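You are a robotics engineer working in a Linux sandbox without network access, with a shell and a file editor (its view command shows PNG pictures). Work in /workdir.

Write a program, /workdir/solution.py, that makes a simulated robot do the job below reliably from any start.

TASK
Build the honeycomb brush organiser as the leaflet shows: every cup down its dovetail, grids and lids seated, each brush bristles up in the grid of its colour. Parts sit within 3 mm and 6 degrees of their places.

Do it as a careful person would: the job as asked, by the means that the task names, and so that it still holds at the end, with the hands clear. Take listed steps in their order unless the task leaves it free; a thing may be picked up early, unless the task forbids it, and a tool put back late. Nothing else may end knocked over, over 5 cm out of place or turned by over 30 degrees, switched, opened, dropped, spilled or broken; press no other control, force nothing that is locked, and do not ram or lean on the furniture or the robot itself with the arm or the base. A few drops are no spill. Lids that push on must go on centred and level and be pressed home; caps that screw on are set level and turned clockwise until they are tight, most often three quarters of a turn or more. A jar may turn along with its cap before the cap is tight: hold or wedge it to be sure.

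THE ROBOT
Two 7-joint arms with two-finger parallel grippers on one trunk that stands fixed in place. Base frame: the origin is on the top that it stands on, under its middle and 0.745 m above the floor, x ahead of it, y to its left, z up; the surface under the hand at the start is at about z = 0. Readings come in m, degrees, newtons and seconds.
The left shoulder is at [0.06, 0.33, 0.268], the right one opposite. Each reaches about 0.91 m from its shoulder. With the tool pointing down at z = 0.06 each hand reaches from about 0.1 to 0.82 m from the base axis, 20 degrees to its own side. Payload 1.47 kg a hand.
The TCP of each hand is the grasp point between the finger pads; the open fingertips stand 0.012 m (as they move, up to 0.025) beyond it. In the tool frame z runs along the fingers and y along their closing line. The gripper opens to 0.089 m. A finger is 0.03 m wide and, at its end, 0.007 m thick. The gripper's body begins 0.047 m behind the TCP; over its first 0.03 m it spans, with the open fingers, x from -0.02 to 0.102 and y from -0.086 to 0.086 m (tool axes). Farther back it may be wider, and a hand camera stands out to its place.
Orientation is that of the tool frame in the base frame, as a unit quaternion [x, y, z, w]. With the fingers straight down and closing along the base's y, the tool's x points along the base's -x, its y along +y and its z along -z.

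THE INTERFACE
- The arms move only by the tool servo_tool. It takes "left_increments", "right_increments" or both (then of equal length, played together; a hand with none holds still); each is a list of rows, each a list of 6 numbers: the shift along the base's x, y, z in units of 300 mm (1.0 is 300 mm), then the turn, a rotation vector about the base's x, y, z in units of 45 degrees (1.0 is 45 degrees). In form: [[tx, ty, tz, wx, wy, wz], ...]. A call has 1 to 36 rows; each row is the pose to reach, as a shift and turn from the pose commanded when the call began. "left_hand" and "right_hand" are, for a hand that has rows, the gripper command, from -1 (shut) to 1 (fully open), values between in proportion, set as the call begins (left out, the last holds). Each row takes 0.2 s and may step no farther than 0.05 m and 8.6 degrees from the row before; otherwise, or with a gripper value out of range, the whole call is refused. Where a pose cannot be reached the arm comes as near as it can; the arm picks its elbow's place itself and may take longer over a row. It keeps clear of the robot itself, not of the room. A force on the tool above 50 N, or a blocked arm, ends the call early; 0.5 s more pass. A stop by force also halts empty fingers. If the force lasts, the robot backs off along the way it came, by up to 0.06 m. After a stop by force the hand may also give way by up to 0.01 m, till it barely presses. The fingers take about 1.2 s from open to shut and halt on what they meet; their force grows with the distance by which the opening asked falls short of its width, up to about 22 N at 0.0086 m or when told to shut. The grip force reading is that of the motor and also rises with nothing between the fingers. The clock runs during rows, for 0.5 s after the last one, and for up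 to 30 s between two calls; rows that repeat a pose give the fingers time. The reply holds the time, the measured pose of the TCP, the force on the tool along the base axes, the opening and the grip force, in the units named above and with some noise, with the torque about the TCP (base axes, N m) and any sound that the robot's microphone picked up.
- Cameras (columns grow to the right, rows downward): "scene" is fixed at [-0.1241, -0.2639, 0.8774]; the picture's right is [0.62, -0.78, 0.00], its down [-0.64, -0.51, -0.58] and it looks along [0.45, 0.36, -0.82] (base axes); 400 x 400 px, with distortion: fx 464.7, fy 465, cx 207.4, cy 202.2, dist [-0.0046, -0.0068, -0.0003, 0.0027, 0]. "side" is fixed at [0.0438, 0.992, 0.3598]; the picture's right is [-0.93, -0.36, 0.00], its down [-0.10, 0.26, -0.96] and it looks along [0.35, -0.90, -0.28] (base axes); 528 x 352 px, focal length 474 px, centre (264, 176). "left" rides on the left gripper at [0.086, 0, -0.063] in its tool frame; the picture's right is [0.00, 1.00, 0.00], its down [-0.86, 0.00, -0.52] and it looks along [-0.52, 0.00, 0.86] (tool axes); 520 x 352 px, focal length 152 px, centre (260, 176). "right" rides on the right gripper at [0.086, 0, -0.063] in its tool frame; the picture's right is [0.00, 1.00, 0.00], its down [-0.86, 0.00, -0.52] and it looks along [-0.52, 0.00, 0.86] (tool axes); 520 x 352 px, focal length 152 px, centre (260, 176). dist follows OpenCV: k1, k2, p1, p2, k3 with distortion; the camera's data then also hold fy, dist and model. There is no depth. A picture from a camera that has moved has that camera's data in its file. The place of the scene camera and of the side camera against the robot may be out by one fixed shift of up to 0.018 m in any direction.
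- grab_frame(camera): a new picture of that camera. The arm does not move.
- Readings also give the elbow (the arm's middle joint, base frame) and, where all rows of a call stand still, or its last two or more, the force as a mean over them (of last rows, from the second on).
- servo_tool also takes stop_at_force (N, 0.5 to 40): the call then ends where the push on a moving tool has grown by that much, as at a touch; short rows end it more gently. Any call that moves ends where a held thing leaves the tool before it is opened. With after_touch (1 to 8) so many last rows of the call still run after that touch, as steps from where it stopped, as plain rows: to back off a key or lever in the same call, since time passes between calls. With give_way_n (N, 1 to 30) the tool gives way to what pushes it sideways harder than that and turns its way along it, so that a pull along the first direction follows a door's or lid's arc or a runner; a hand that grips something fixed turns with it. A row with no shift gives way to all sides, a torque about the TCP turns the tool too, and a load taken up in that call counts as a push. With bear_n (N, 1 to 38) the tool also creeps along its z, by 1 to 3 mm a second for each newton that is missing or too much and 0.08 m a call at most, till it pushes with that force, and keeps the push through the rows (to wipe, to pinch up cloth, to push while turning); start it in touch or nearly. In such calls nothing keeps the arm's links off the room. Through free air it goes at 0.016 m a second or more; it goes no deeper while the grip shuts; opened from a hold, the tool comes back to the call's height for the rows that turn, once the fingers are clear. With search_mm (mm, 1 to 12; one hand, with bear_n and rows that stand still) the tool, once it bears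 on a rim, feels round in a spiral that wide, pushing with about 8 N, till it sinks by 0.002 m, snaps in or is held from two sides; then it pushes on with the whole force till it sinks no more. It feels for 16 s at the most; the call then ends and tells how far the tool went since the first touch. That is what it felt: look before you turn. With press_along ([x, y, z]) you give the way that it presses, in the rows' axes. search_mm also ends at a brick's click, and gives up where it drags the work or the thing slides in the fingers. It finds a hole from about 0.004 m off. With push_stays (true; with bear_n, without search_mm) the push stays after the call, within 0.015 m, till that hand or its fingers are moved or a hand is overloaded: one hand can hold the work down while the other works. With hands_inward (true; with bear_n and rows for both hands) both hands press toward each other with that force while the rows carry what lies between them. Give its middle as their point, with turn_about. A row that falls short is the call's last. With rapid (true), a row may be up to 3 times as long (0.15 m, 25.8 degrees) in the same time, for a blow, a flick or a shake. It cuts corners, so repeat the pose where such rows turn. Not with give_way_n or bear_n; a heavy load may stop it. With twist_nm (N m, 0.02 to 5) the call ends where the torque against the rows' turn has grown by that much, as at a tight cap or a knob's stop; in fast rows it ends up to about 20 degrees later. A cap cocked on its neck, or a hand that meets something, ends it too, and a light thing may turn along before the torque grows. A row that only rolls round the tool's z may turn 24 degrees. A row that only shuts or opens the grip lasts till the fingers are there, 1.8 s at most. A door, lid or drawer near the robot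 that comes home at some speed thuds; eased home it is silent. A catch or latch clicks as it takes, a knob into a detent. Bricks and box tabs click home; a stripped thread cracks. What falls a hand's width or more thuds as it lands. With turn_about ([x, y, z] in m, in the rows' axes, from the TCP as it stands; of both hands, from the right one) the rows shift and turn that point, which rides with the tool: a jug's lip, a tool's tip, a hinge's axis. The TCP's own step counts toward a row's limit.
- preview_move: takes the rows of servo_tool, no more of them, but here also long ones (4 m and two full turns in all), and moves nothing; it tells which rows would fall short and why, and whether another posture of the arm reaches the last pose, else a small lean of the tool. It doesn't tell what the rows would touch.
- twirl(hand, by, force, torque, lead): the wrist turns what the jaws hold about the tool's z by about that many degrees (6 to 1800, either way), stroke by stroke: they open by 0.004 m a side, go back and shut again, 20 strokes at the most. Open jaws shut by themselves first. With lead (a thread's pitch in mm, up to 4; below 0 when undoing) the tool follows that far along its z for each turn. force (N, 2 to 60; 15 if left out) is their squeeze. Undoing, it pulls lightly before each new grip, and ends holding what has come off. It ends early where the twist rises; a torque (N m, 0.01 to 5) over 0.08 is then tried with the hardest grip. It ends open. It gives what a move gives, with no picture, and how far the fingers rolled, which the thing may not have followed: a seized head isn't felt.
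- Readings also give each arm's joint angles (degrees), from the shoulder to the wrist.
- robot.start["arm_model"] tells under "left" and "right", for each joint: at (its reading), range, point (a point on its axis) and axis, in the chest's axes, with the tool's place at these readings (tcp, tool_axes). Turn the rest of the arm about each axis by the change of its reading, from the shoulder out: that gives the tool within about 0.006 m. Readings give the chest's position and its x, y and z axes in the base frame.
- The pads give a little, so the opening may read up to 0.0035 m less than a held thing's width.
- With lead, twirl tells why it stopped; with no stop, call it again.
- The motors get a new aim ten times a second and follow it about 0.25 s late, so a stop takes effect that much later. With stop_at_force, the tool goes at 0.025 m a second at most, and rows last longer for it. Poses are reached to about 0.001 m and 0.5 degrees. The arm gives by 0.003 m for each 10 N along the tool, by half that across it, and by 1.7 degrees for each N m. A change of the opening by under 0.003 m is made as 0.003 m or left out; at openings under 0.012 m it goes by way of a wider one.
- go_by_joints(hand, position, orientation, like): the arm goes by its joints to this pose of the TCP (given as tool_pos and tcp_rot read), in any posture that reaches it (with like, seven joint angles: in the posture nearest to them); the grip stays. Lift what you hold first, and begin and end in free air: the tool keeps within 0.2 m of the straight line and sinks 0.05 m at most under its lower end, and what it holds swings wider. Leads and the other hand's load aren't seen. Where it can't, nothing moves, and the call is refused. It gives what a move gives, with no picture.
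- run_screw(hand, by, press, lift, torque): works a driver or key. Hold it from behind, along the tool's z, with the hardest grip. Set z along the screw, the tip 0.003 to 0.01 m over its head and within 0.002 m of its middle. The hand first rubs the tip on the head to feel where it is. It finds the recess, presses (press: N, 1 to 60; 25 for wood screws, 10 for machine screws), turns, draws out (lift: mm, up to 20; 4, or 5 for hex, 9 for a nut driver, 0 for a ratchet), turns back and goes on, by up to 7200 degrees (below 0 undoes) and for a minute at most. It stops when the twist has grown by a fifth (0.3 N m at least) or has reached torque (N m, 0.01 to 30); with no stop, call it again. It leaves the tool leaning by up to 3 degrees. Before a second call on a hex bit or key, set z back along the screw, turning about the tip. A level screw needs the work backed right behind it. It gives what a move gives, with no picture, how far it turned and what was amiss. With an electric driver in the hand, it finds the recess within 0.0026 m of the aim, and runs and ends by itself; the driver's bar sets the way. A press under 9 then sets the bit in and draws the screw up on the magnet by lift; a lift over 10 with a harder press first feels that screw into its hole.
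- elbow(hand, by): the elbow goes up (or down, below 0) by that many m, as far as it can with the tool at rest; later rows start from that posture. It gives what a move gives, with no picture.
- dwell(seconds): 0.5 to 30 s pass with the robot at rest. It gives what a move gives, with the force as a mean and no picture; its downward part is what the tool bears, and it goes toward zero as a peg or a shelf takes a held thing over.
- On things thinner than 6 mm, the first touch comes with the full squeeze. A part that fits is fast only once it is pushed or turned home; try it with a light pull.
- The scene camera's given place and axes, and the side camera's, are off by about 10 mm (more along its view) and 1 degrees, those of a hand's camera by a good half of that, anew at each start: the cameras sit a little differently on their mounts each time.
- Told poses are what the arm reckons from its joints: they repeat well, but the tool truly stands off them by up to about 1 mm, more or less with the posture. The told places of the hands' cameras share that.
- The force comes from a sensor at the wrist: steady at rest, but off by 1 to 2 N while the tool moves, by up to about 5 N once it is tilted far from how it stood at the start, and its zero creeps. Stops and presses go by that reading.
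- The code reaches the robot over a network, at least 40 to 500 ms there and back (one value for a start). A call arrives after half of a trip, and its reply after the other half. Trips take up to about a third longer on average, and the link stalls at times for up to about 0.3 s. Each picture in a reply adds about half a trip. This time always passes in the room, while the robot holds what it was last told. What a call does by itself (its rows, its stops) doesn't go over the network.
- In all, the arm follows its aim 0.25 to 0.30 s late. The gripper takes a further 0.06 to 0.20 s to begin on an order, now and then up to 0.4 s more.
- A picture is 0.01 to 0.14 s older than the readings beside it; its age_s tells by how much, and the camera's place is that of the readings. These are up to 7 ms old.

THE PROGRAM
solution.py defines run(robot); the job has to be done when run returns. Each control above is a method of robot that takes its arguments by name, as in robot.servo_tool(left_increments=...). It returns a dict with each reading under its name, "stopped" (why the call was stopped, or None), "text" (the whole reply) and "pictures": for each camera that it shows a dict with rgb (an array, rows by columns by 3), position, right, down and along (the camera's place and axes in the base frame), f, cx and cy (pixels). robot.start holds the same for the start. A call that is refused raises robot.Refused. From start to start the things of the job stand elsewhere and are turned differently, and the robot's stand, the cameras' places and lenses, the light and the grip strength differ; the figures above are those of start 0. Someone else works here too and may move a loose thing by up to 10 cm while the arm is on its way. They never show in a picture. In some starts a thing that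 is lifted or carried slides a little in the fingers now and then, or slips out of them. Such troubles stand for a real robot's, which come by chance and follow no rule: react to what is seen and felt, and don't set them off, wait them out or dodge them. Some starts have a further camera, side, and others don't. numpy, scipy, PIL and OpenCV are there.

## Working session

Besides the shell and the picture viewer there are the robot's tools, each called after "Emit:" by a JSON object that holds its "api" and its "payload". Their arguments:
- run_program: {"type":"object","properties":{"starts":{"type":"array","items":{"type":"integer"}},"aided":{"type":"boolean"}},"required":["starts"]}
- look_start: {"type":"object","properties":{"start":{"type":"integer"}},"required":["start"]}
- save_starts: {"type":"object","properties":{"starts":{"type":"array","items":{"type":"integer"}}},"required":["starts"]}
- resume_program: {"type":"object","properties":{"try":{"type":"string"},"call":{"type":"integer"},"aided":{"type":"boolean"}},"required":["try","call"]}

Start 0 reads:
time: 0.0
left_tool_pos: [0.4439, 0.1314, 0.2863]
left_tcp_rot: [0.0, 1.0, 0.0, 0.001]
left_wrist_force: [0.0, 0.0, 0.0]
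left_wrist_torque: [0.0, 0.0, 0.0]
left_finger_gap: 0.0887
left_gripper_force: 0.1
left_joint angles: [53.8, -9.9, -24.5, 117.0, -4.3, 72.0, -149.0]
left_elbow: [0.0761, 0.345, 0.5649]
right_tool_pos: [0.3826, -0.2606, 0.3205]
right_tcp_rot: [0.0, 1.0, -0.001, 0.0]
right_wrist_force: [0.0, 0.0, 0.0]
right_wrist_torque: [0.0, 0.0, 0.0]
right_finger_gap: 0.0887
right_gripper_force: 0.1
right_joint angles: [72.8, -44.1, -41.6, 127.3, -27.6, 88.8, -139.1]
right_elbow: [0.042, -0.5079, 0.506]
chest position: [-0.0001, 0.0, 0.2679]
chest axes: [[1.0, 0.0004, 0.0], [-0.0004, 1.0, 0.0], [0.0, 0.0, 1.0]]
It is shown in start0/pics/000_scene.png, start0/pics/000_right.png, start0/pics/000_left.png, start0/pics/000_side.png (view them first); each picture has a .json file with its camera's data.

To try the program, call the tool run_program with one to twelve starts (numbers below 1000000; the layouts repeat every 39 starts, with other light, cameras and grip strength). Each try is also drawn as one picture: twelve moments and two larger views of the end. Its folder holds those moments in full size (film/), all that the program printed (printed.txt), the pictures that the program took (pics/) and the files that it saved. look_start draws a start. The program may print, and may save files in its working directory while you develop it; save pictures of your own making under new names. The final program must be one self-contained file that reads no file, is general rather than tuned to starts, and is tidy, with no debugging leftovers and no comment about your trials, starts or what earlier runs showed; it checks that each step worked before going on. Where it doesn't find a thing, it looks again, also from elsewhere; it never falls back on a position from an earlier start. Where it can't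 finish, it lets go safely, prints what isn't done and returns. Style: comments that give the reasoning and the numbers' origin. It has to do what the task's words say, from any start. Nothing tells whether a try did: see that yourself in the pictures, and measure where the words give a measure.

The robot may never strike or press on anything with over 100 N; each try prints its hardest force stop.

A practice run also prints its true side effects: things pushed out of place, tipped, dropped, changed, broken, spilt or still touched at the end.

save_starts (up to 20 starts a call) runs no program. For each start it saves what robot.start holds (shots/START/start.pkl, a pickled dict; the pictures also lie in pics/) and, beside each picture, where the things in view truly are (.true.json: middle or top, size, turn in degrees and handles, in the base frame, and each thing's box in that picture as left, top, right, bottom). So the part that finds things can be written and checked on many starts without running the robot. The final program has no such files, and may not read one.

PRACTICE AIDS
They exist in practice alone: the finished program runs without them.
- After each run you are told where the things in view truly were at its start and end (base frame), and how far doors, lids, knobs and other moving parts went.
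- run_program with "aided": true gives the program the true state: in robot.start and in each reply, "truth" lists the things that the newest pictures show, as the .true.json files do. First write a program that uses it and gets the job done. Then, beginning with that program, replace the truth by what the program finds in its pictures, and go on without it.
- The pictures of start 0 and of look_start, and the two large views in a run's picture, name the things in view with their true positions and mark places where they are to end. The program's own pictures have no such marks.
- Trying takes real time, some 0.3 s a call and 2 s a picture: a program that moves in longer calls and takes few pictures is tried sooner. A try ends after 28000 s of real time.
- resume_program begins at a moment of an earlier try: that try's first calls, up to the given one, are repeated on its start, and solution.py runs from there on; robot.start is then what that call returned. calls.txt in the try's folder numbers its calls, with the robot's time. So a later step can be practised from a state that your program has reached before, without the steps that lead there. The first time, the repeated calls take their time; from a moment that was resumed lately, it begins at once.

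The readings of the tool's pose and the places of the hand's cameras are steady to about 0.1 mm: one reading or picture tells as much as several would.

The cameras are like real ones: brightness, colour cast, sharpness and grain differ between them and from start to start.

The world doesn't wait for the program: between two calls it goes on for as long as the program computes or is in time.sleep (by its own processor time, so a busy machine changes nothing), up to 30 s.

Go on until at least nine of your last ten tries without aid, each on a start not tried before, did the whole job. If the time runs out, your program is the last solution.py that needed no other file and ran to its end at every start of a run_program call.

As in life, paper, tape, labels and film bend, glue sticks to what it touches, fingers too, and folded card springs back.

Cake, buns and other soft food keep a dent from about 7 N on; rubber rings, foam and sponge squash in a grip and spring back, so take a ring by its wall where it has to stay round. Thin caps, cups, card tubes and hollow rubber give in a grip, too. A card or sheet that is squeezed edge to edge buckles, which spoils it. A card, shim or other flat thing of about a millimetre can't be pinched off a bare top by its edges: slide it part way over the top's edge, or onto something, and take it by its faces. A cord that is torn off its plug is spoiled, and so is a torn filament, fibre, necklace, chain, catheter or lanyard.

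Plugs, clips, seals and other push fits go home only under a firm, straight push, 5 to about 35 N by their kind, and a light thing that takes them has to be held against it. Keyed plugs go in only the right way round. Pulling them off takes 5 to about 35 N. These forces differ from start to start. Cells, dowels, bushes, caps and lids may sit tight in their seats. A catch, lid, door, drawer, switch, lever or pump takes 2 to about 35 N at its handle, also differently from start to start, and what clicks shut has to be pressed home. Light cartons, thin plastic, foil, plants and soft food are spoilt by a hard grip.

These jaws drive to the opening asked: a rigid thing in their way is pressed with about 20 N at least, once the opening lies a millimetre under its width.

```bash
cd /workdir; ls -laR . | head -50; cat start0/pics/*.json; nproc; free -g; python3 -V; python3 -c "import cv2,scipy,numpy;print(cv2.__version__,scipy.__version__,numpy.__version__)"; pip list 2>/dev/null
```

```text
.:
total 16
drwxr-xr-x  4 agent agent 4096 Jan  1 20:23 .
drwxr-xr-x 22 root  root  4096 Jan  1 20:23 ..
drwxr-xr-x  2 agent agent 4096 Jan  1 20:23 pics
drwxr-xr-x  3 agent agent 4096 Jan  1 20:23 start0

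./pics:
total 8
drwxr-xr-x 2 agent agent 4096 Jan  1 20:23 .
drwxr-xr-x 4 agent agent 4096 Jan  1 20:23 ..

./start0:
total 12
drwxr-xr-x 3 agent agent 4096 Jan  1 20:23 .
drwxr-xr-x 4 agent agent 4096 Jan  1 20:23 ..
drwxr-xr-x 2 agent agent 4096 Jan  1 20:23 pics

./start0/pics:
total 1112
drwxr-xr-x 2 agent agent   4096 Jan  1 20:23 .
drwxr-xr-x 3 agent agent   4096 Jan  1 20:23 ..
-rw-r--r-- 1 agent agent    194 Jan  1  1970 000_left.json
-rw-r--r-- 1 agent agent 267208 Jan  1  1970 000_left.png
-rw-r--r-- 1 agent agent    198 Jan  1  1970 000_right.json
-rw-r--r-- 1 agent agent 259196 Jan  1  1970 000_right.png
-rw-r--r-- 1 agent agent    279 Jan  1  1970 000_scene.json
-rw-r--r-- 1 agent agent 288789 Jan  1  1970 000_scene.png
-rw-r--r-- 1 agent agent    198 Jan  1  1970 000_side.json
-rw-r--r-- 1 agent agent 287505 Jan  1  1970 000_side.png
{"position": [0.3583, 0.1304, 0.3487], "right": [-0.0022, 1.0, -0.0012], "down": [0.855, 0.0025, 0.5187], "along": [0.5187, 0.0001, -0.855], "f": 152.4, "cx": 260.0, "cy": 176.0, "age_s": 0.102}{"position": [0.2957, -0.2611, 0.3832], "right": [-0.0012, 1.0, -0.0017], "down": [0.8556, 0.0018, 0.5176], "along": [0.5176, -0.0008, -0.8556], "f": 152.4, "cx": 260.0, "cy": 176.0, "age_s": 0.101}{"position": [-0.1241, -0.2639, 0.8774], "right": [0.6201, -0.7846, 0.0], "down": [-0.6403, -0.506, -0.5779], "along": [0.4534, 0.3583, -0.8161], "f": 464.7, "cx": 207.4, "cy": 202.2, "fy": 465.0, "dist": [-0.0046, -0.0068, -0.0003, 0.0027, 0], "model": "radial", "age_s": 0.085}{"position": [0.0438, 0.992, 0.3598], "right": [-0.9324, -0.3615, 0.0], "down": [-0.1007, 0.2596, -0.9604], "along": [0.3472, -0.8955, -0.2785], "f": 473.7, "cx": 264.0, "cy": 176.0, "age_s": 0.111}2
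               total        used        free      shared  buff/cache   available
Mem:               3           0           3           0           0           3
Swap:              0           0           0
Python 3.13.15
4.12.0 1.16.1 2.3.5
```

View /workdir/start0/pics/000_scene.png

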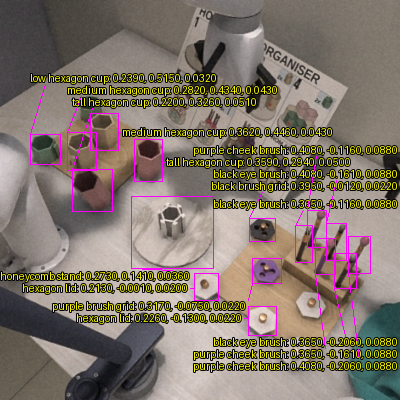

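View /workdir/start0/pics/000_right.png

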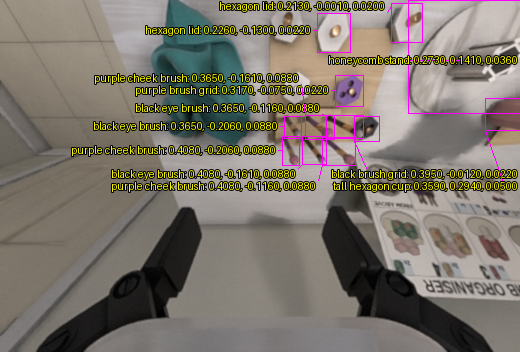

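View /workdir/start0/pics/000_left.png

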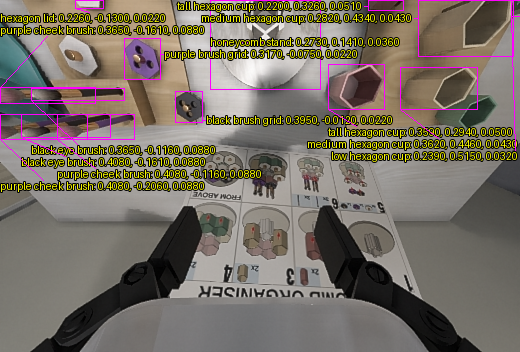

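View /workdir/start0/pics/000_side.png

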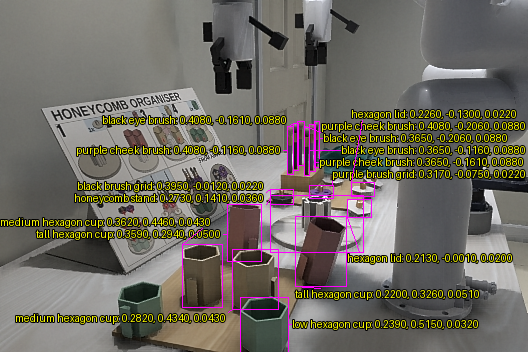

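Emit:
{"api": "save_starts", "payload": {"starts": [0,1,2,3,4,5,6,7,8,9,10,11,12,13,14,15,16,17,18,19]}}

```text
shots/0: start.pkl, pics/000_scene.true.json, pics/000_right.true.json, pics/000_left.true.json, pics/000_side.true.json
shots/1: start.pkl, pics/000_scene.true.json, pics/000_right.true.json, pics/000_left.true.json, pics/000_side.true.json
shots/2: start.pkl, pics/000_scene.true.json, pics/000_right.true.json, pics/000_left.true.json, pics/000_side.true.json
shots/3: start.pkl, pics/000_scene.true.json, pics/000_right.true.json, pics/000_left.true.json, pics/000_side.true.json
shots/4: start.pkl, pics/000_scene.true.json, pics/000_right.true.json, pics/000_left.true.json, pics/000_side.true.json
shots/5: start.pkl, pics/000_scene.true.json, pics/000_right.true.json, pics/000_left.true.json, pics/000_side.true.json
shots/6: start.pkl, pics/000_scene.true.json, pics/000_right.true.json, pics/000_left.true.json, pics/000_side.true.json
shots/7: start.pkl, pics/000_scene.true.json, pics/000_right.true.json, pics/000_left.true.json, pics/000_side.true.json
shots/8: start.pkl, pics/000_scene.true.json, pics/000_right.true.json, pics/000_left.true.json, pics/000_side.true.json
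shots/9: start.pkl, pics/000_scene.true.json, pics/000_right.true.json, pics/000_left.true.json, pics/000_side.true.json
shots/10: start.pkl, pics/000_scene.true.json, pics/000_right.true.json, pics/000_left.true.json, pics/000_side.true.json
shots/11: start.pkl, pics/000_scene.true.json, pics/000_right.true.json, pics/000_left.true.json, pics/000_side.true.json
shots/12: start.pkl, pics/000_scene.true.json, pics/000_right.true.json, pics/000_left.true.json, pics/000_side.true.json
shots/13: start.pkl, pics/000_scene.true.json, pics/000_right.true.json, pics/000_left.true.json, pics/000_side.true.json
shots/14: start.pkl, pics/000_scene.true.json, pics/000_right.true.json, pics/000_left.true.json, pics/000_side.true.json
shots/15: start.pkl, pics/000_scene.true.json, pics/000_right.true.json, pics/000_left.true.json, pics/000_side.true.json
shots/16: start.pkl, pics/000_scene.true.json, pics/000_right.true.json, pics/000_left.true.json, pics/000_side.true.json
shots/17: start.pkl, pics/000_scene.true.json, pics/000_right.true.json, pics/000_left.true.json, pics/000_side.true.json
shots/18: start.pkl, pics/000_scene.true.json, pics/000_right.true.json, pics/000_left.true.json, pics/000_side.true.json
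shots/19: start.pkl, pics/000_scene.true.json, pics/000_right.true.json, pics/000_left.true.json, pics/000_side.true.json
```

Emit:
{"api": "save_starts", "payload": {"starts": [20,21,22,23,24,25,26,27,28,29,30,31,32,33,34,35,36,37,38]}}

```text
shots/20: start.pkl, pics/000_scene.true.json, pics/000_right.true.json, pics/000_left.true.json, pics/000_side.true.json
shots/21: start.pkl, pics/000_scene.true.json, pics/000_right.true.json, pics/000_left.true.json, pics/000_side.true.json
shots/22: start.pkl, pics/000_scene.true.json, pics/000_right.true.json, pics/000_left.true.json, pics/000_side.true.json
shots/23: start.pkl, pics/000_scene.true.json, pics/000_right.true.json, pics/000_left.true.json, pics/000_side.true.json
shots/24: start.pkl, pics/000_scene.true.json, pics/000_right.true.json, pics/000_left.true.json, pics/000_side.true.json
shots/25: start.pkl, pics/000_scene.true.json, pics/000_right.true.json, pics/000_left.true.json, pics/000_side.true.json
shots/26: start.pkl, pics/000_scene.true.json, pics/000_right.true.json, pics/000_left.true.json, pics/000_side.true.json
shots/27: start.pkl, pics/000_scene.true.json, pics/000_right.true.json, pics/000_left.true.json, pics/000_side.true.json
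shots/28: start.pkl, pics/000_scene.true.json, pics/000_right.true.json, pics/000_left.true.json, pics/000_side.true.json
shots/29: start.pkl, pics/000_scene.true.json, pics/000_right.true.json, pics/000_left.true.json, pics/000_side.true.json
shots/30: start.pkl, pics/000_scene.true.json, pics/000_right.true.json, pics/000_left.true.json, pics/000_side.true.json
shots/31: start.pkl, pics/000_scene.true.json, pics/000_right.true.json, pics/000_left.true.json, pics/000_side.true.json
shots/32: start.pkl, pics/000_scene.true.json, pics/000_right.true.json, pics/000_left.true.json, pics/000_side.true.json
shots/33: start.pkl, pics/000_scene.true.json, pics/000_right.true.json, pics/000_left.true.json, pics/000_side.true.json
shots/34: start.pkl, pics/000_scene.true.json, pics/000_right.true.json, pics/000_left.true.json, pics/000_side.true.json
shots/35: start.pkl, pics/000_scene.true.json, pics/000_right.true.json, pics/000_left.true.json, pics/000_side.true.json
shots/36: start.pkl, pics/000_scene.true.json, pics/000_right.true.json, pics/000_left.true.json, pics/000_side.true.json
shots/37: start.pkl, pics/000_scene.true.json, pics/000_right.true.json, pics/000_left.true.json, pics/000_side.true.json
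shots/38: start.pkl, pics/000_scene.true.json, pics/000_right.true.json, pics/000_left.true.json, pics/000_side.true.json
```

```bash
cd /workdir; ls shots/0 shots/0/pics; cat shots/0/pics/000_scene.true.json; echo; python3 -c "
import pickle
d=pickle.load(open('shots/0/start.pkl','rb'))
for k,v in d.items():
    if k=='pictures':
        for c,p in v.items(): print(c,{a:(b if a!='rgb' else b.shape) for a,b in p.items()})
    else: print(k,repr(v))
"
```

```text
shots/0:
pics
start.pkl

shots/0/pics:
000_left.json
000_left.png
000_left.true.json
000_right.json
000_right.png
000_right.true.json
000_scene.json
000_scene.png
000_scene.true.json
000_side.json
000_side.png
000_side.true.json
{"time_s": 0.0, "things": [{"name": "honeycomb stand", "centre": [0.273, 0.141, 0.036], "size": [0.18, 0.18, 0.072], "yaw": -90.0, "tilt": 0, "foot_top_z": [0.0, 0.072], "box": [131, 196, 213, 268]}, {"name": "tall hexagon cup", "centre": [0.22, 0.326, 0.051], "size": [0.057, 0.059, 0.092], "yaw": -122.0, "tilt": 14, "foot_top_z": [-0.003, 0.106], "box": [72, 169, 112, 211]}, {"name": "black brush grid", "centre": [0.395, -0.012, 0.022], "size": [0.051, 0.058, 0.027], "yaw": -156.0, "tilt": 0, "foot_top_z": [0.008, 0.035], "box": [249, 218, 275, 241]}, {"name": "black eye brush", "centre": [0.365, -0.116, 0.088], "size": [0.011, 0.011, 0.16], "yaw": -90.0, "tilt": 0, "foot_top_z": [0.008, 0.168], "box": [295, 225, 312, 262]}, {"name": "black eye brush", "centre": [0.408, -0.161, 0.088], "size": [0.011, 0.011, 0.16], "yaw": -90.0, "tilt": 0, "foot_top_z": [0.008, 0.168], "box": [326, 223, 346, 260]}, {"name": "black eye brush", "centre": [0.365, -0.206, 0.088], "size": [0.011, 0.011, 0.16], "yaw": -90.0, "tilt": 0, "foot_top_z": [0.008, 0.168], "box": [334, 253, 356, 288]}, {"name": "tall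 hexagon cup", "centre": [0.359, 0.294, 0.05], "size": [0.057, 0.059, 0.092], "yaw": -36.0, "tilt": 11, "foot_top_z": [-0.003, 0.103], "box": [134, 139, 162, 181]}, {"name": "purple brush grid", "centre": [0.317, -0.075, 0.022], "size": [0.051, 0.058, 0.027], "yaw": -90.0, "tilt": 0, "foot_top_z": [0.008, 0.035], "box": [252, 258, 281, 283]}, {"name": "purple cheek brush", "centre": [0.408, -0.116, 0.088], "size": [0.016, 0.016, 0.16], "yaw": -90.0, "tilt": 0, "foot_top_z": [0.008, 0.168], "box": [307, 210, 326, 247]}, {"name": "purple cheek brush", "centre": [0.365, -0.161, 0.088], "size": [0.016, 0.016, 0.16], "yaw": -90.0, "tilt": 0, "foot_top_z": [0.008, 0.168], "box": [315, 238, 335, 274]}, {"name": "purple cheek brush", "centre": [0.408, -0.206, 0.088], "size": [0.016, 0.016, 0.16], "yaw": -90.0, "tilt": 0, "foot_top_z": [0.008, 0.168], "box": [348, 236, 370, 273]}, {"name": "medium hexagon cup", "centre": [0.282, 0.434, 0.043], "size": [0.057, 0.059, 0.07], "yaw": 4.0, "tilt": 0, "foot_top_z": [0.008, 0.078], "box": [67, 132, 96, 170]}, {"name": "hexagon lid", "centre": [0.213, -0.001, 0.02], "size": [0.051, 0.058, 0.027], "yaw": 67.0, "tilt": 19, "foot_top_z": [-0.006, 0.045], "box": [194, 273, 218, 300]}, {"name": "medium hexagon cup", "centre": [0.362, 0.446, 0.043], "size": [0.057, 0.059, 0.07], "yaw": -88.0, "tilt": 0, "foot_top_z": [0.008, 0.078], "box": [90, 113, 118, 150]}, {"name": "hexagon lid", "centre": [0.226, -0.13, 0.022], "size": [0.051, 0.058, 0.027], "yaw": 59.0, "tilt": 0, "foot_top_z": [0.008, 0.035], "box": [248, 306, 276, 335]}, {"name": "low hexagon cup", "centre": [0.239, 0.515, 0.032], "size": [0.057, 0.059, 0.048], "yaw": 121.0, "tilt": 0, "foot_top_z": [0.008, 0.056], "box": [30, 134, 60, 164]}]}
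stopped None
text 'time: 0.0\nleft_tool_pos: [0.4439, 0.1314, 0.2863]\nleft_tcp_rot: [0.0, 1.0, 0.0, 0.001]\nleft_wrist_force: [0.0, 0.0, 0.0]\nleft_wrist_torque: [0.0, 0.0, 0.0]\nleft_finger_gap: 0.0887\nleft_gripper_force: 0.1\nleft_joint angles: [53.8, -9.9, -24.5, 117.0, -4.3, 72.0, -149.0]\nleft_elbow: [0.0761, 0.345, 0.5649]\nright_tool_pos: [0.3826, -0.2606, 0.3205]\nright_tcp_rot: [0.0, 1.0, -0.001, 0.0]\nright_wrist_force: [0.0, 0.0, 0.0]\nright_wrist_torque: [0.0, 0.0, 0.0]\nright_finger_gap: 0.0887\nright_gripper_force: 0.1\nright_joint angles: [72.8, -44.1, -41.6, 127.3, -27.6, 88.8, -139.1]\nright_elbow: [0.042, -0.5079, 0.506]\nchest position: [-0.0001, 0.0, 0.2679]\nchest axes: [[1.0, 0.0004, 0.0], [-0.0004, 1.0, 0.0], [0.0, 0.0, 1.0]]'
time 0.0
left_tool_pos [0.4439, 0.1314, 0.2863]
left_tcp_rot [0.0, 1.0, 0.0, 0.001]
left_wrist_force [0.0, 0.0, 0.0]
left_wrist_torque [0.0, 0.0, 0.0]
left_finger_gap 0.0887
left_gripper_force 0.1
left_joint angles [53.8, -9.9, -24.5, 117.0, -4.3, 72.0, -149.0]
left_elbow [0.0761, 0.345, 0.5649]
right_tool_pos [0.3826, -0.2606, 0.3205]
right_tcp_rot [0.0, 1.0, -0.001, 0.0]
right_wrist_force [0.0, 0.0, 0.0]
right_wrist_torque [0.0, 0.0, 0.0]
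right_finger_gap 0.0887
right_gripper_force 0.1
right_joint angles [72.8, -44.1, -41.6, 127.3, -27.6, 88.8, -139.1]
right_elbow [0.042, -0.5079, 0.506]
chest position [-0.0001, 0.0, 0.2679]
chest axes [[1.0, 0.0004, 0.0], [-0.0004, 1.0, 0.0], [0.0, 0.0, 1.0]]
scene {'position': array([-0.1241, -0.2639,  0.8774]), 'right': array([ 0.6201, -0.7846,  0.    ]), 'down': array([-0.6403, -0.506 , -0.5779]), 'along': array([ 0.4534,  0.3583, -0.8161]), 'f': 464.7, 'cx': 207.4, 'cy': 202.2, 'fy': 465.0, 'dist': array([-0.0046, -0.0068, -0.0003,  0.0027,  0.    ]), 'model': 'radial', 'age_s': 0.085, 'rgb': (400, 400, 3)}
right {'position': array([ 0.2957, -0.2611,  0.3832]), 'right': array([-0.0012,  1.    , -0.0017]), 'down': array([0.8556, 0.0018, 0.5176]), 'along': array([ 5.176e-01, -8.000e-04, -8.556e-01]), 'f': 152.4, 'cx': 260.0, 'cy': 176.0, 'age_s': 0.101, 'rgb': (352, 520, 3)}
left {'position': array([0.3583, 0.1304, 0.3487]), 'right': array([-0.0022,  1.    , -0.0012]), 'down': array([0.855 , 0.0025, 0.5187]), 'along': array([ 5.187e-01,  1.000e-04, -8.550e-01]), 'f': 152.4, 'cx': 260.0, 'cy': 176.0, 'age_s': 0.102, 'rgb': (352, 520, 3)}
side {'position': array([0.0438, 0.992 , 0.3598]), 'right': array([-0.9324, -0.3615,  0.    ]), 'down': array([-0.1007,  0.2596, -0.9604]), 'along': array([ 0.3472, -0.8955, -0.2785]), 'f': 473.7, 'cx': 264.0, 'cy': 176.0, 'age_s': 0.111, 'rgb': (352, 528, 3)}
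arm_model {'left': {'at': [53.78, -9.87, -24.48, 116.97, -4.29, 71.99, -149.04], 'range': [[-175.0, 175.0], [-116.0, 118.0], [-175.0, 175.0], [-3.0, 181.0], [-175.0, 175.0], [-95.0, 178.0], [-175.0, 175.0]], 'point': [[0.06, 0.33, 0.0], [0.06, 0.33, 0.0], [0.0303, 0.3705, 0.2887], [0.0757, 0.3454, 0.2969], [0.3786, 0.1706, 0.265], [0.3786, 0.1706, 0.265], [0.4439, 0.1315, 0.1681]], 'axis': [[0.0, 0.0, -1.0], [0.8067, 0.5909, 0.0], [0.1012, -0.1382, -0.9852], [0.4929, 0.8672, -0.071], [-0.8161, 0.4891, 0.3078], [0.5141, 0.8577, 0.0001], [-0.0013, 0.0006, 1.0]], 'slides': [False, False, False, False, False, False, False], 'tcp': [0.4441, 0.1314, 0.0183], 'tool_axes': [[-1.0, -0.0004, -0.0013], [-0.0004, 1.0, -0.0006], [0.0013, -0.0006, -1.0]]}, 'right': {'at': [72.8, -44.14, -41.64, 127.27, -27.63, 88.84, -139.1], 'range': [[-175.0, 175.0], [-116.0, 118.0], [-175.0, 175.0], [-3.0, 181.0], [-175.0, 175.0], [-95.0, 178.0], [-175.0, 175.0]], 'point': [[0.06, -0.33, 0.0], [0.06, -0.33, 0.0], [-0.0003, -0.5249, 0.2103], [0.0413, -0.5083, 0.2376], [0.3248, -0.3104, 0.2993], [0.3248, -0.3104, 0.2993], [0.3823, -0.2608, 0.2023]], 'axis': [[0.0, 0.0, 1.0], [-0.9553, 0.2957, 0.0], [-0.2059, -0.6652, 0.7177], [-0.573, 0.6765, 0.4627], [0.756, 0.6543, -0.0204], [-0.6544, 0.7561, -0.0011], [0.0005, -0.001, -1.0]], 'slides': [False, False, False, False, False, False, False], 'tcp': [0.3824, -0.2609, 0.0525], 'tool_axes': [[-1.0, 0.0003, -0.0005], [0.0003, 1.0, -0.001], [0.0005, -0.001, -1.0]]}}
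```

```bash
cd /workdir; mkdir -p tools v; cat > tools/up.py <<'E'
import sys,cv2
# up.py src dst scale [x0 y0 x1 y1]
a=sys.argv
im=cv2.imread(a[1]); s=float(a[3])
if len(a)>4:
    x0,y0,x1,y1=map(int,a[4:8]); im=im[y0:y1,x0:x1]
cv2.imwrite(a[2],cv2.resize(im,None,fx=s,fy=s,interpolation=cv2.INTER_CUBIC))
E
python3 - <<'E'
import pickle,cv2
d=pickle.load(open('shots/0/start.pkl','rb'))
for c,p in d['pictures'].items():
    cv2.imwrite(f'v/s0_{c}.png',cv2.resize(p['rgb'][...,::-1],None,fx=3,fy=3,interpolation=cv2.INTER_CUBIC))
E
```

```text
(no output)
```

View /workdir/v/s0_scene.png

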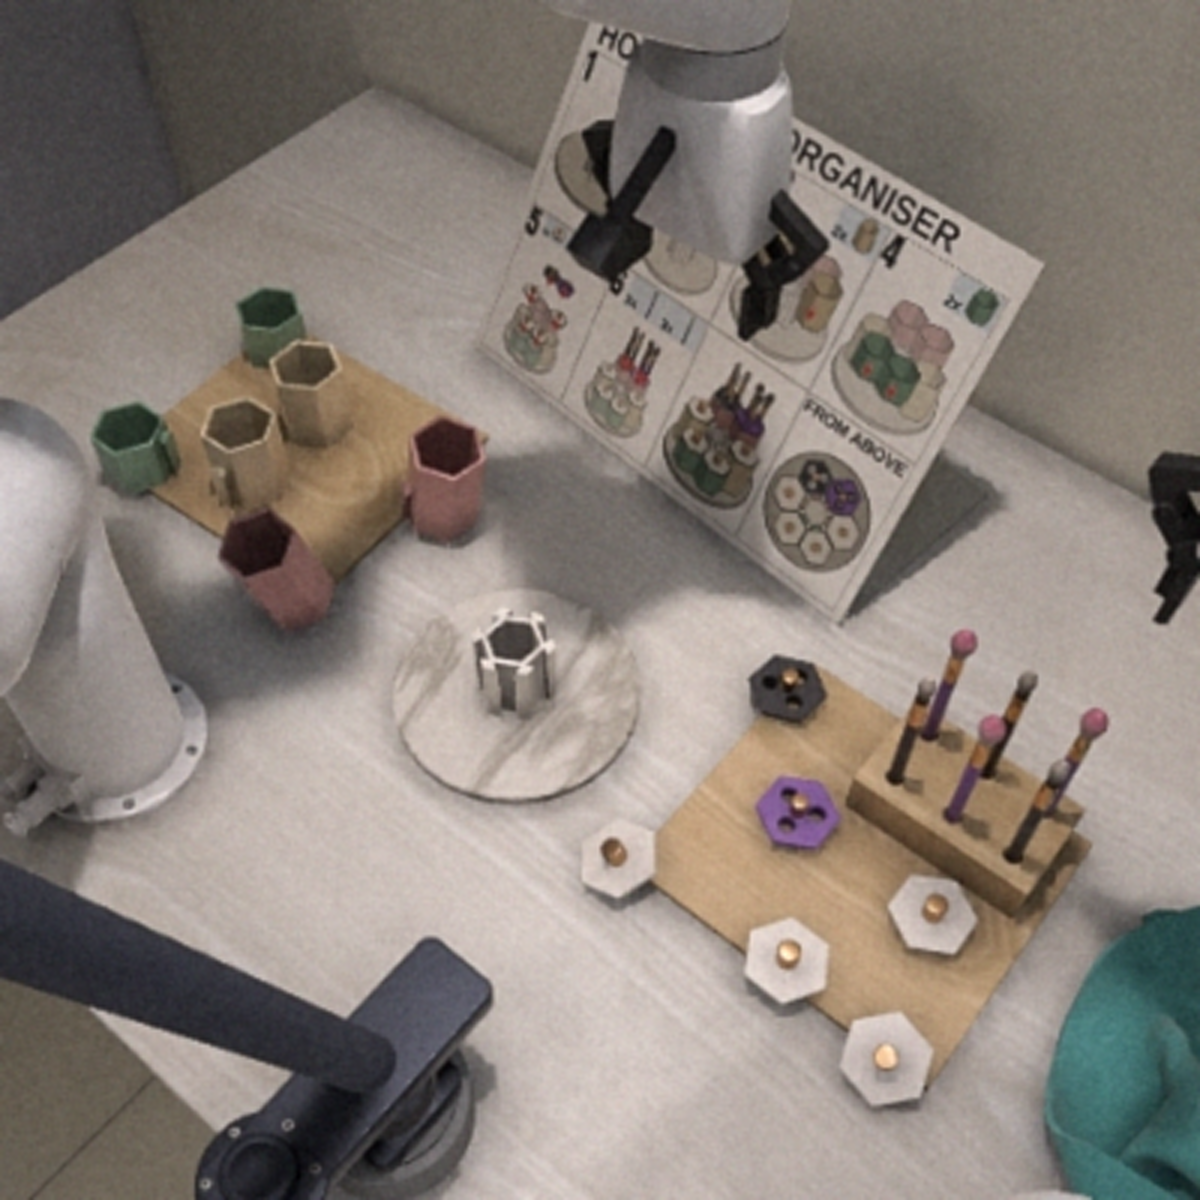

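View /workdir/v/s0_left.png

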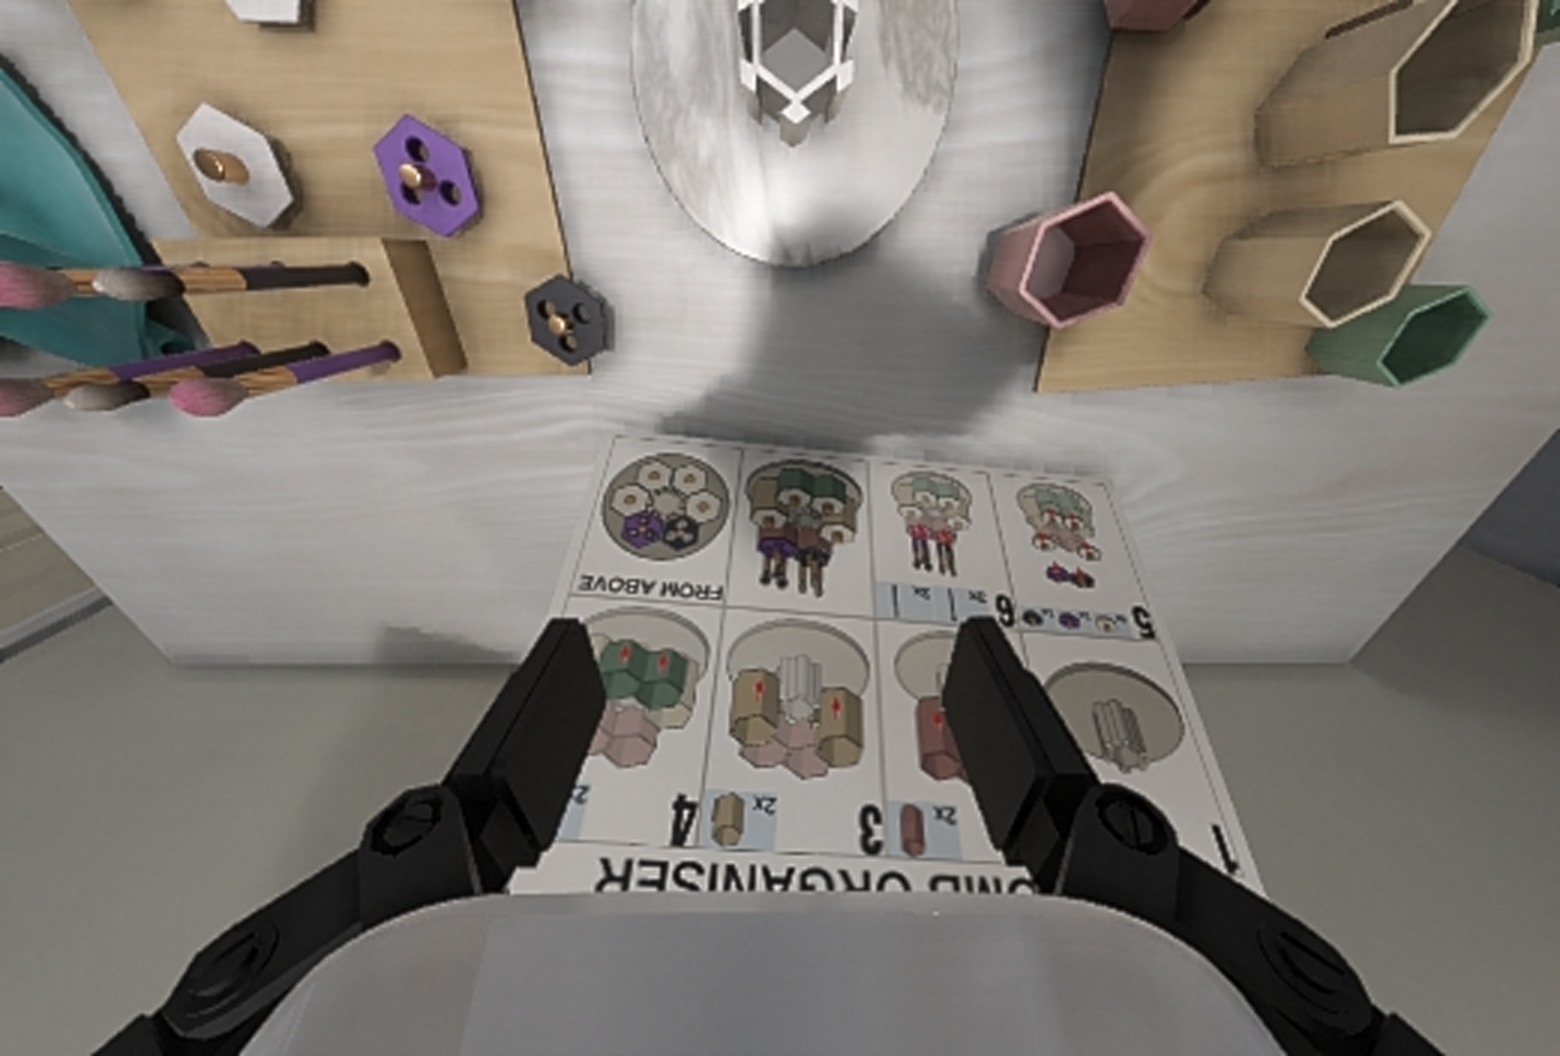

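View /workdir/v/s0_side.png

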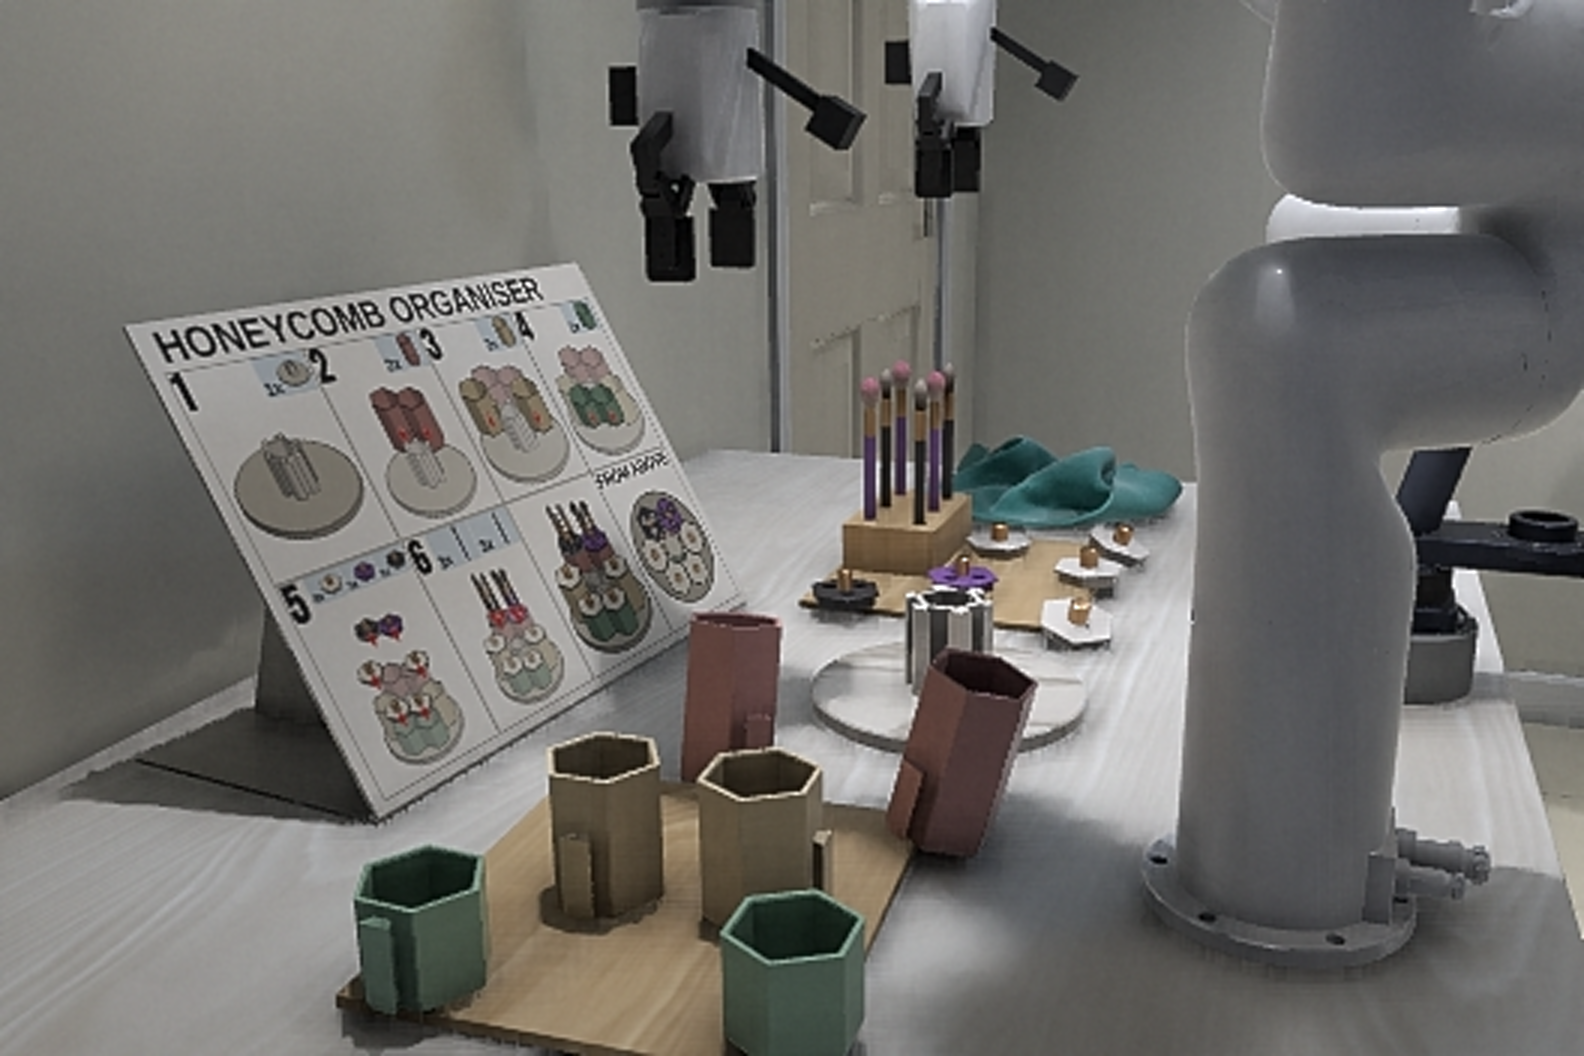

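```bash
cd /workdir; python3 - <<'E'
import pickle,cv2,numpy as np,json,glob
ims=[]
for s in range(39):
    d=pickle.load(open(f'shots/{s}/start.pkl','rb'))
    im=d['pictures']['scene']['rgb'][...,::-1].copy()
    print(s,im.shape,list(d['pictures']),d['pictures']['scene']['position'],round(d['pictures']['left']['f'],1),d['pictures']['left']['rgb'].shape,d['left_tool_pos'],d['right_tool_pos'],d['chest position'])
    im=cv2.resize(im,(500,500),interpolation=cv2.INTER_CUBIC)
    cv2.putText(im,str(s),(5,25),0,0.9,(0,255,255),2)
    ims.append(im)
while len(ims)%12: ims.append(ims[0]*0)
for k in range(0,len(ims),12):
    cv2.imwrite(f'v/lay{k//12}.png',np.vstack([np.hstack(ims[k+4*r:k+4*r+4]) for r in range(3)]))
E
```

```text
0 (400, 400, 3) ['scene', 'right', 'left', 'side'] [-0.1241 -0.2639  0.8774] 152.4 (352, 520, 3) [0.4439, 0.1314, 0.2863] [0.3826, -0.2606, 0.3205] [-0.0001, 0.0, 0.2679]
1 (400, 400, 3) ['scene', 'right', 'left', 'side'] [-0.2175 -0.332   0.6537] 152.4 (352, 520, 3) [0.3424, 0.1901, 0.3388] [0.3575, -0.1602, 0.3366] [-0.0, -0.0001, 0.268]
2 (400, 400, 3) ['scene', 'right', 'left', 'side'] [-0.1995 -0.3176  0.6999] 152.4 (352, 520, 3) [0.4205, 0.1935, 0.3074] [0.369, -0.1303, 0.3366] [-0.0, 0.0, 0.2679]
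3 (400, 400, 3) ['scene', 'right', 'left', 'side'] [0.1103 0.9798 0.63  ] 152.4 (352, 520, 3) [0.4091, 0.3159, 0.2594] [0.4528, -0.0969, 0.2673] [-0.0, -0.0, 0.268]
4 (400, 400, 3) ['scene', 'right', 'left', 'side'] [-0.1948 -0.3726  0.7354] 152.4 (352, 520, 3) [0.4229, 0.1879, 0.3024] [0.4174, -0.1997, 0.2595] [0.0001, -0.0, 0.2679]
5 (400, 400, 3) ['scene', 'right', 'left', 'side'] [0.1946 0.9175 0.687 ] 152.4 (352, 520, 3) [0.4255, 0.1824, 0.2747] [0.3692, -0.1306, 0.308] [0.0, 0.0001, 0.268]
6 (400, 400, 3) ['scene', 'right', 'left', 'side'] [-0.1532 -0.2189  0.8414] 152.4 (352, 520, 3) [0.3507, 0.176, 0.3618] [0.3662, -0.1389, 0.365] [-0.0001, -0.0, 0.2681]
7 (400, 400, 3) ['scene', 'right', 'left', 'side'] [-0.234  -0.2716  0.7584] 152.4 (352, 520, 3) [0.3994, 0.2338, 0.3032] [0.3688, -0.1302, 0.3258] [0.0, -0.0001, 0.2678]
8 (400, 400, 3) ['scene', 'right', 'left', 'side'] [0.098  0.8241 0.7331] 152.4 (352, 520, 3) [0.3825, 0.0832, 0.3056] [0.4563, -0.3833, 0.293] [0.0, 0.0, 0.2679]
9 (400, 400, 3) ['scene', 'right', 'left', 'side'] [-0.3145 -0.471   0.9973] 152.4 (352, 520, 3) [0.4092, 0.2164, 0.292] [0.3569, -0.1607, 0.3495] [-0.0, 0.0001, 0.2678]
10 (400, 400, 3) ['scene', 'right', 'left', 'side'] [0.2953 0.7367 0.8867] 152.4 (352, 520, 3) [0.4551, 0.0825, 0.2601] [0.48, -0.4477, 0.3126] [-0.0003, -0.0, 0.2679]
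11 (400, 400, 3) ['scene', 'right', 'left', 'side'] [ 0.0376 -0.2455  0.8403] 152.4 (352, 520, 3) [0.4088, 0.2824, 0.2735] [0.4487, -0.1133, 0.2832] [0.0001, 0.0, 0.268]
12 (400, 400, 3) ['scene', 'right', 'left', 'side'] [-0.2362 -0.2859  1.1211] 152.4 (352, 520, 3) [0.3882, 0.3371, 0.2981] [0.3859, -0.0646, 0.3331] [0.0002, 0.0002, 0.268]
13 (400, 400, 3) ['scene', 'right', 'left', 'side'] [0.01   0.9359 0.6225] 152.4 (352, 520, 3) [0.349, 0.1765, 0.3496] [0.4393, -0.146, 0.2666] [0.0, -0.0, 0.2678]
14 (400, 400, 3) ['scene', 'right', 'left', 'side'] [0.0305 0.7878 0.7528] 152.4 (352, 520, 3) [0.3184, 0.0355, 0.3668] [0.416, -0.4122, 0.3265] [-0.0001, 0.0002, 0.2681]
15 (400, 400, 3) ['scene', 'right', 'left', 'side'] [-0.2274 -0.3205  0.7103] 152.4 (352, 520, 3) [0.3584, 0.1586, 0.3162] [0.3542, -0.1669, 0.3545] [-0.0, -0.0, 0.268]
16 (400, 400, 3) ['scene', 'right', 'left', 'side'] [-0.0658 -0.2962  0.8404] 152.4 (352, 520, 3) [0.4073, 0.2195, 0.2733] [0.3793, -0.0971, 0.3117] [-0.0, -0.0, 0.2681]
17 (400, 400, 3) ['scene', 'right', 'left', 'side'] [-0.1338 -0.4214  0.8073] 152.4 (352, 520, 3) [0.513, -0.0068, 0.3005] [0.3395, -0.314, 0.3517] [0.0001, 0.0001, 0.2679]
18 (400, 400, 3) ['scene', 'right', 'left', 'side'] [-0.1079 -0.2643  0.7863] 152.4 (352, 520, 3) [0.3417, 0.1914, 0.3434] [0.3746, -0.1143, 0.3508] [-0.0001, 0.0, 0.2679]
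19 (400, 400, 3) ['scene', 'right', 'left', 'side'] [0.0912 0.9216 0.6579] 152.4 (352, 520, 3) [0.4346, 0.1584, 0.296] [0.3774, -0.1048, 0.3225] [0.0002, 0.0, 0.2681]
20 (400, 400, 3) ['scene', 'right', 'left', 'side'] [ 0.0395 -0.2603  0.9128] 152.4 (352, 520, 3) [0.4042, 0.2258, 0.3144] [0.3731, -0.1176, 0.3356] [0.0, 0.0002, 0.268]
21 (400, 400, 3) ['scene', 'right', 'left', 'side'] [ 0.008  -0.3375  0.829 ] 152.4 (352, 520, 3) [0.4048, 0.2252, 0.2732] [0.4193, -0.1966, 0.3022] [-0.0001, -0.0, 0.2681]
22 (400, 400, 3) ['scene', 'right', 'left', 'side'] [0.0228 0.9514 0.6084] 152.4 (352, 520, 3) [0.3462, 0.1835, 0.3351] [0.355, -0.1653, 0.3524] [-0.0, 0.0, 0.268]
23 (400, 400, 3) ['scene', 'right', 'left', 'side'] [0.2837 0.8285 0.811 ] 152.4 (352, 520, 3) [0.4201, 0.1929, 0.3122] [0.3774, -0.1044, 0.3205] [0.0001, -0.0001, 0.2679]
24 (400, 400, 3) ['scene', 'right', 'left', 'side'] [0.1517 1.0592 0.6393] 152.4 (352, 520, 3) [0.3602, 0.2911, 0.367] [0.5046, -0.0069, 0.3124] [-0.0001, 0.0, 0.2679]
25 (400, 400, 3) ['scene', 'right', 'left', 'side'] [-0.0643 -0.4036  0.7434] 152.4 (352, 520, 3) [0.4693, 0.2384, 0.2712] [0.4237, -0.1861, 0.3113] [-0.0, -0.0001, 0.2681]
26 (400, 400, 3) ['scene', 'right', 'left', 'side'] [0.4032 0.6796 0.8957] 152.4 (352, 520, 3) [0.4622, 0.0226, 0.2658] [0.4696, -0.4692, 0.2745] [-0.0001, -0.0001, 0.268]
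27 (400, 400, 3) ['scene', 'right', 'left', 'side'] [0.0341 0.8373 0.7815] 152.4 (352, 520, 3) [0.403, 0.2274, 0.2702] [0.3588, -0.1561, 0.3668] [-0.0001, -0.0, 0.2681]
28 (400, 400, 3) ['scene', 'right', 'left', 'side'] [-0.2194 -0.2584  0.7833] 152.4 (352, 520, 3) [0.4186, 0.1967, 0.2656] [0.3767, -0.1094, 0.3668] [-0.0002, -0.0001, 0.2682]
29 (400, 400, 3) ['scene', 'right', 'left', 'side'] [0.0218 0.925  0.607 ] 152.4 (352, 520, 3) [0.4044, 0.225, 0.2797] [0.4349, -0.1581, 0.3] [0.0, 0.0, 0.268]
30 (400, 400, 3) ['scene', 'right', 'left', 'side'] [0.1642 0.9121 0.718 ] 152.4 (352, 520, 3) [0.3607, 0.1521, 0.3511] [0.3779, -0.1032, 0.3246] [0.0001, 0.0001, 0.2679]
31 (400, 400, 3) ['scene', 'right', 'left', 'side'] [-0.2148 -0.3493  0.7503] 152.4 (352, 520, 3) [0.3719, 0.1223, 0.3264] [0.414, -0.2079, 0.2571] [-0.0001, 0.0, 0.2678]
32 (400, 400, 3) ['scene', 'right', 'left', 'side'] [-0.0049  0.9166  0.6343] 152.4 (352, 520, 3) [0.3344, 0.204, 0.3666] [0.3715, -0.1239, 0.3095] [-0.0, -0.0, 0.2679]
33 (400, 400, 3) ['scene', 'right', 'left', 'side'] [-0.1654 -0.1868  0.8686] 152.4 (352, 520, 3) [0.4305, 0.1709, 0.2688] [0.3728, -0.1199, 0.3514] [-0.0002, 0.0002, 0.268]
34 (400, 400, 3) ['scene', 'right', 'left', 'side'] [-0.1056 -0.3228  0.8345] 152.4 (352, 520, 3) [0.379, 0.0988, 0.3129] [0.421, -0.1936, 0.2689] [-0.0, 0.0, 0.2679]
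35 (400, 400, 3) ['scene', 'right', 'left', 'side'] [-0.2478 -0.3957  1.1046] 152.4 (352, 520, 3) [0.4458, 0.2946, 0.2612] [0.3652, -0.1411, 0.318] [0.0, 0.0, 0.268]
36 (400, 400, 3) ['scene', 'right', 'left', 'side'] [-0.0075  0.9522  0.7466] 152.4 (352, 520, 3) [0.398, 0.3245, 0.2679] [0.5018, -0.0092, 0.2774] [-0.0001, -0.0001, 0.268]
37 (400, 400, 3) ['scene', 'right', 'left', 'side'] [0.0516 0.8488 0.6636] 152.4 (352, 520, 3) [0.3188, 0.0352, 0.3667] [0.3788, -0.2657, 0.3607] [-0.0, 0.0, 0.2681]
38 (400, 400, 3) ['scene', 'right', 'left', 'side'] [-0.0704 -0.3999  0.7595] 152.4 (352, 520, 3) [0.3776, 0.1028, 0.3557] [0.3411, -0.1924, 0.3456] [-0.0, -0.0001, 0.268]
```

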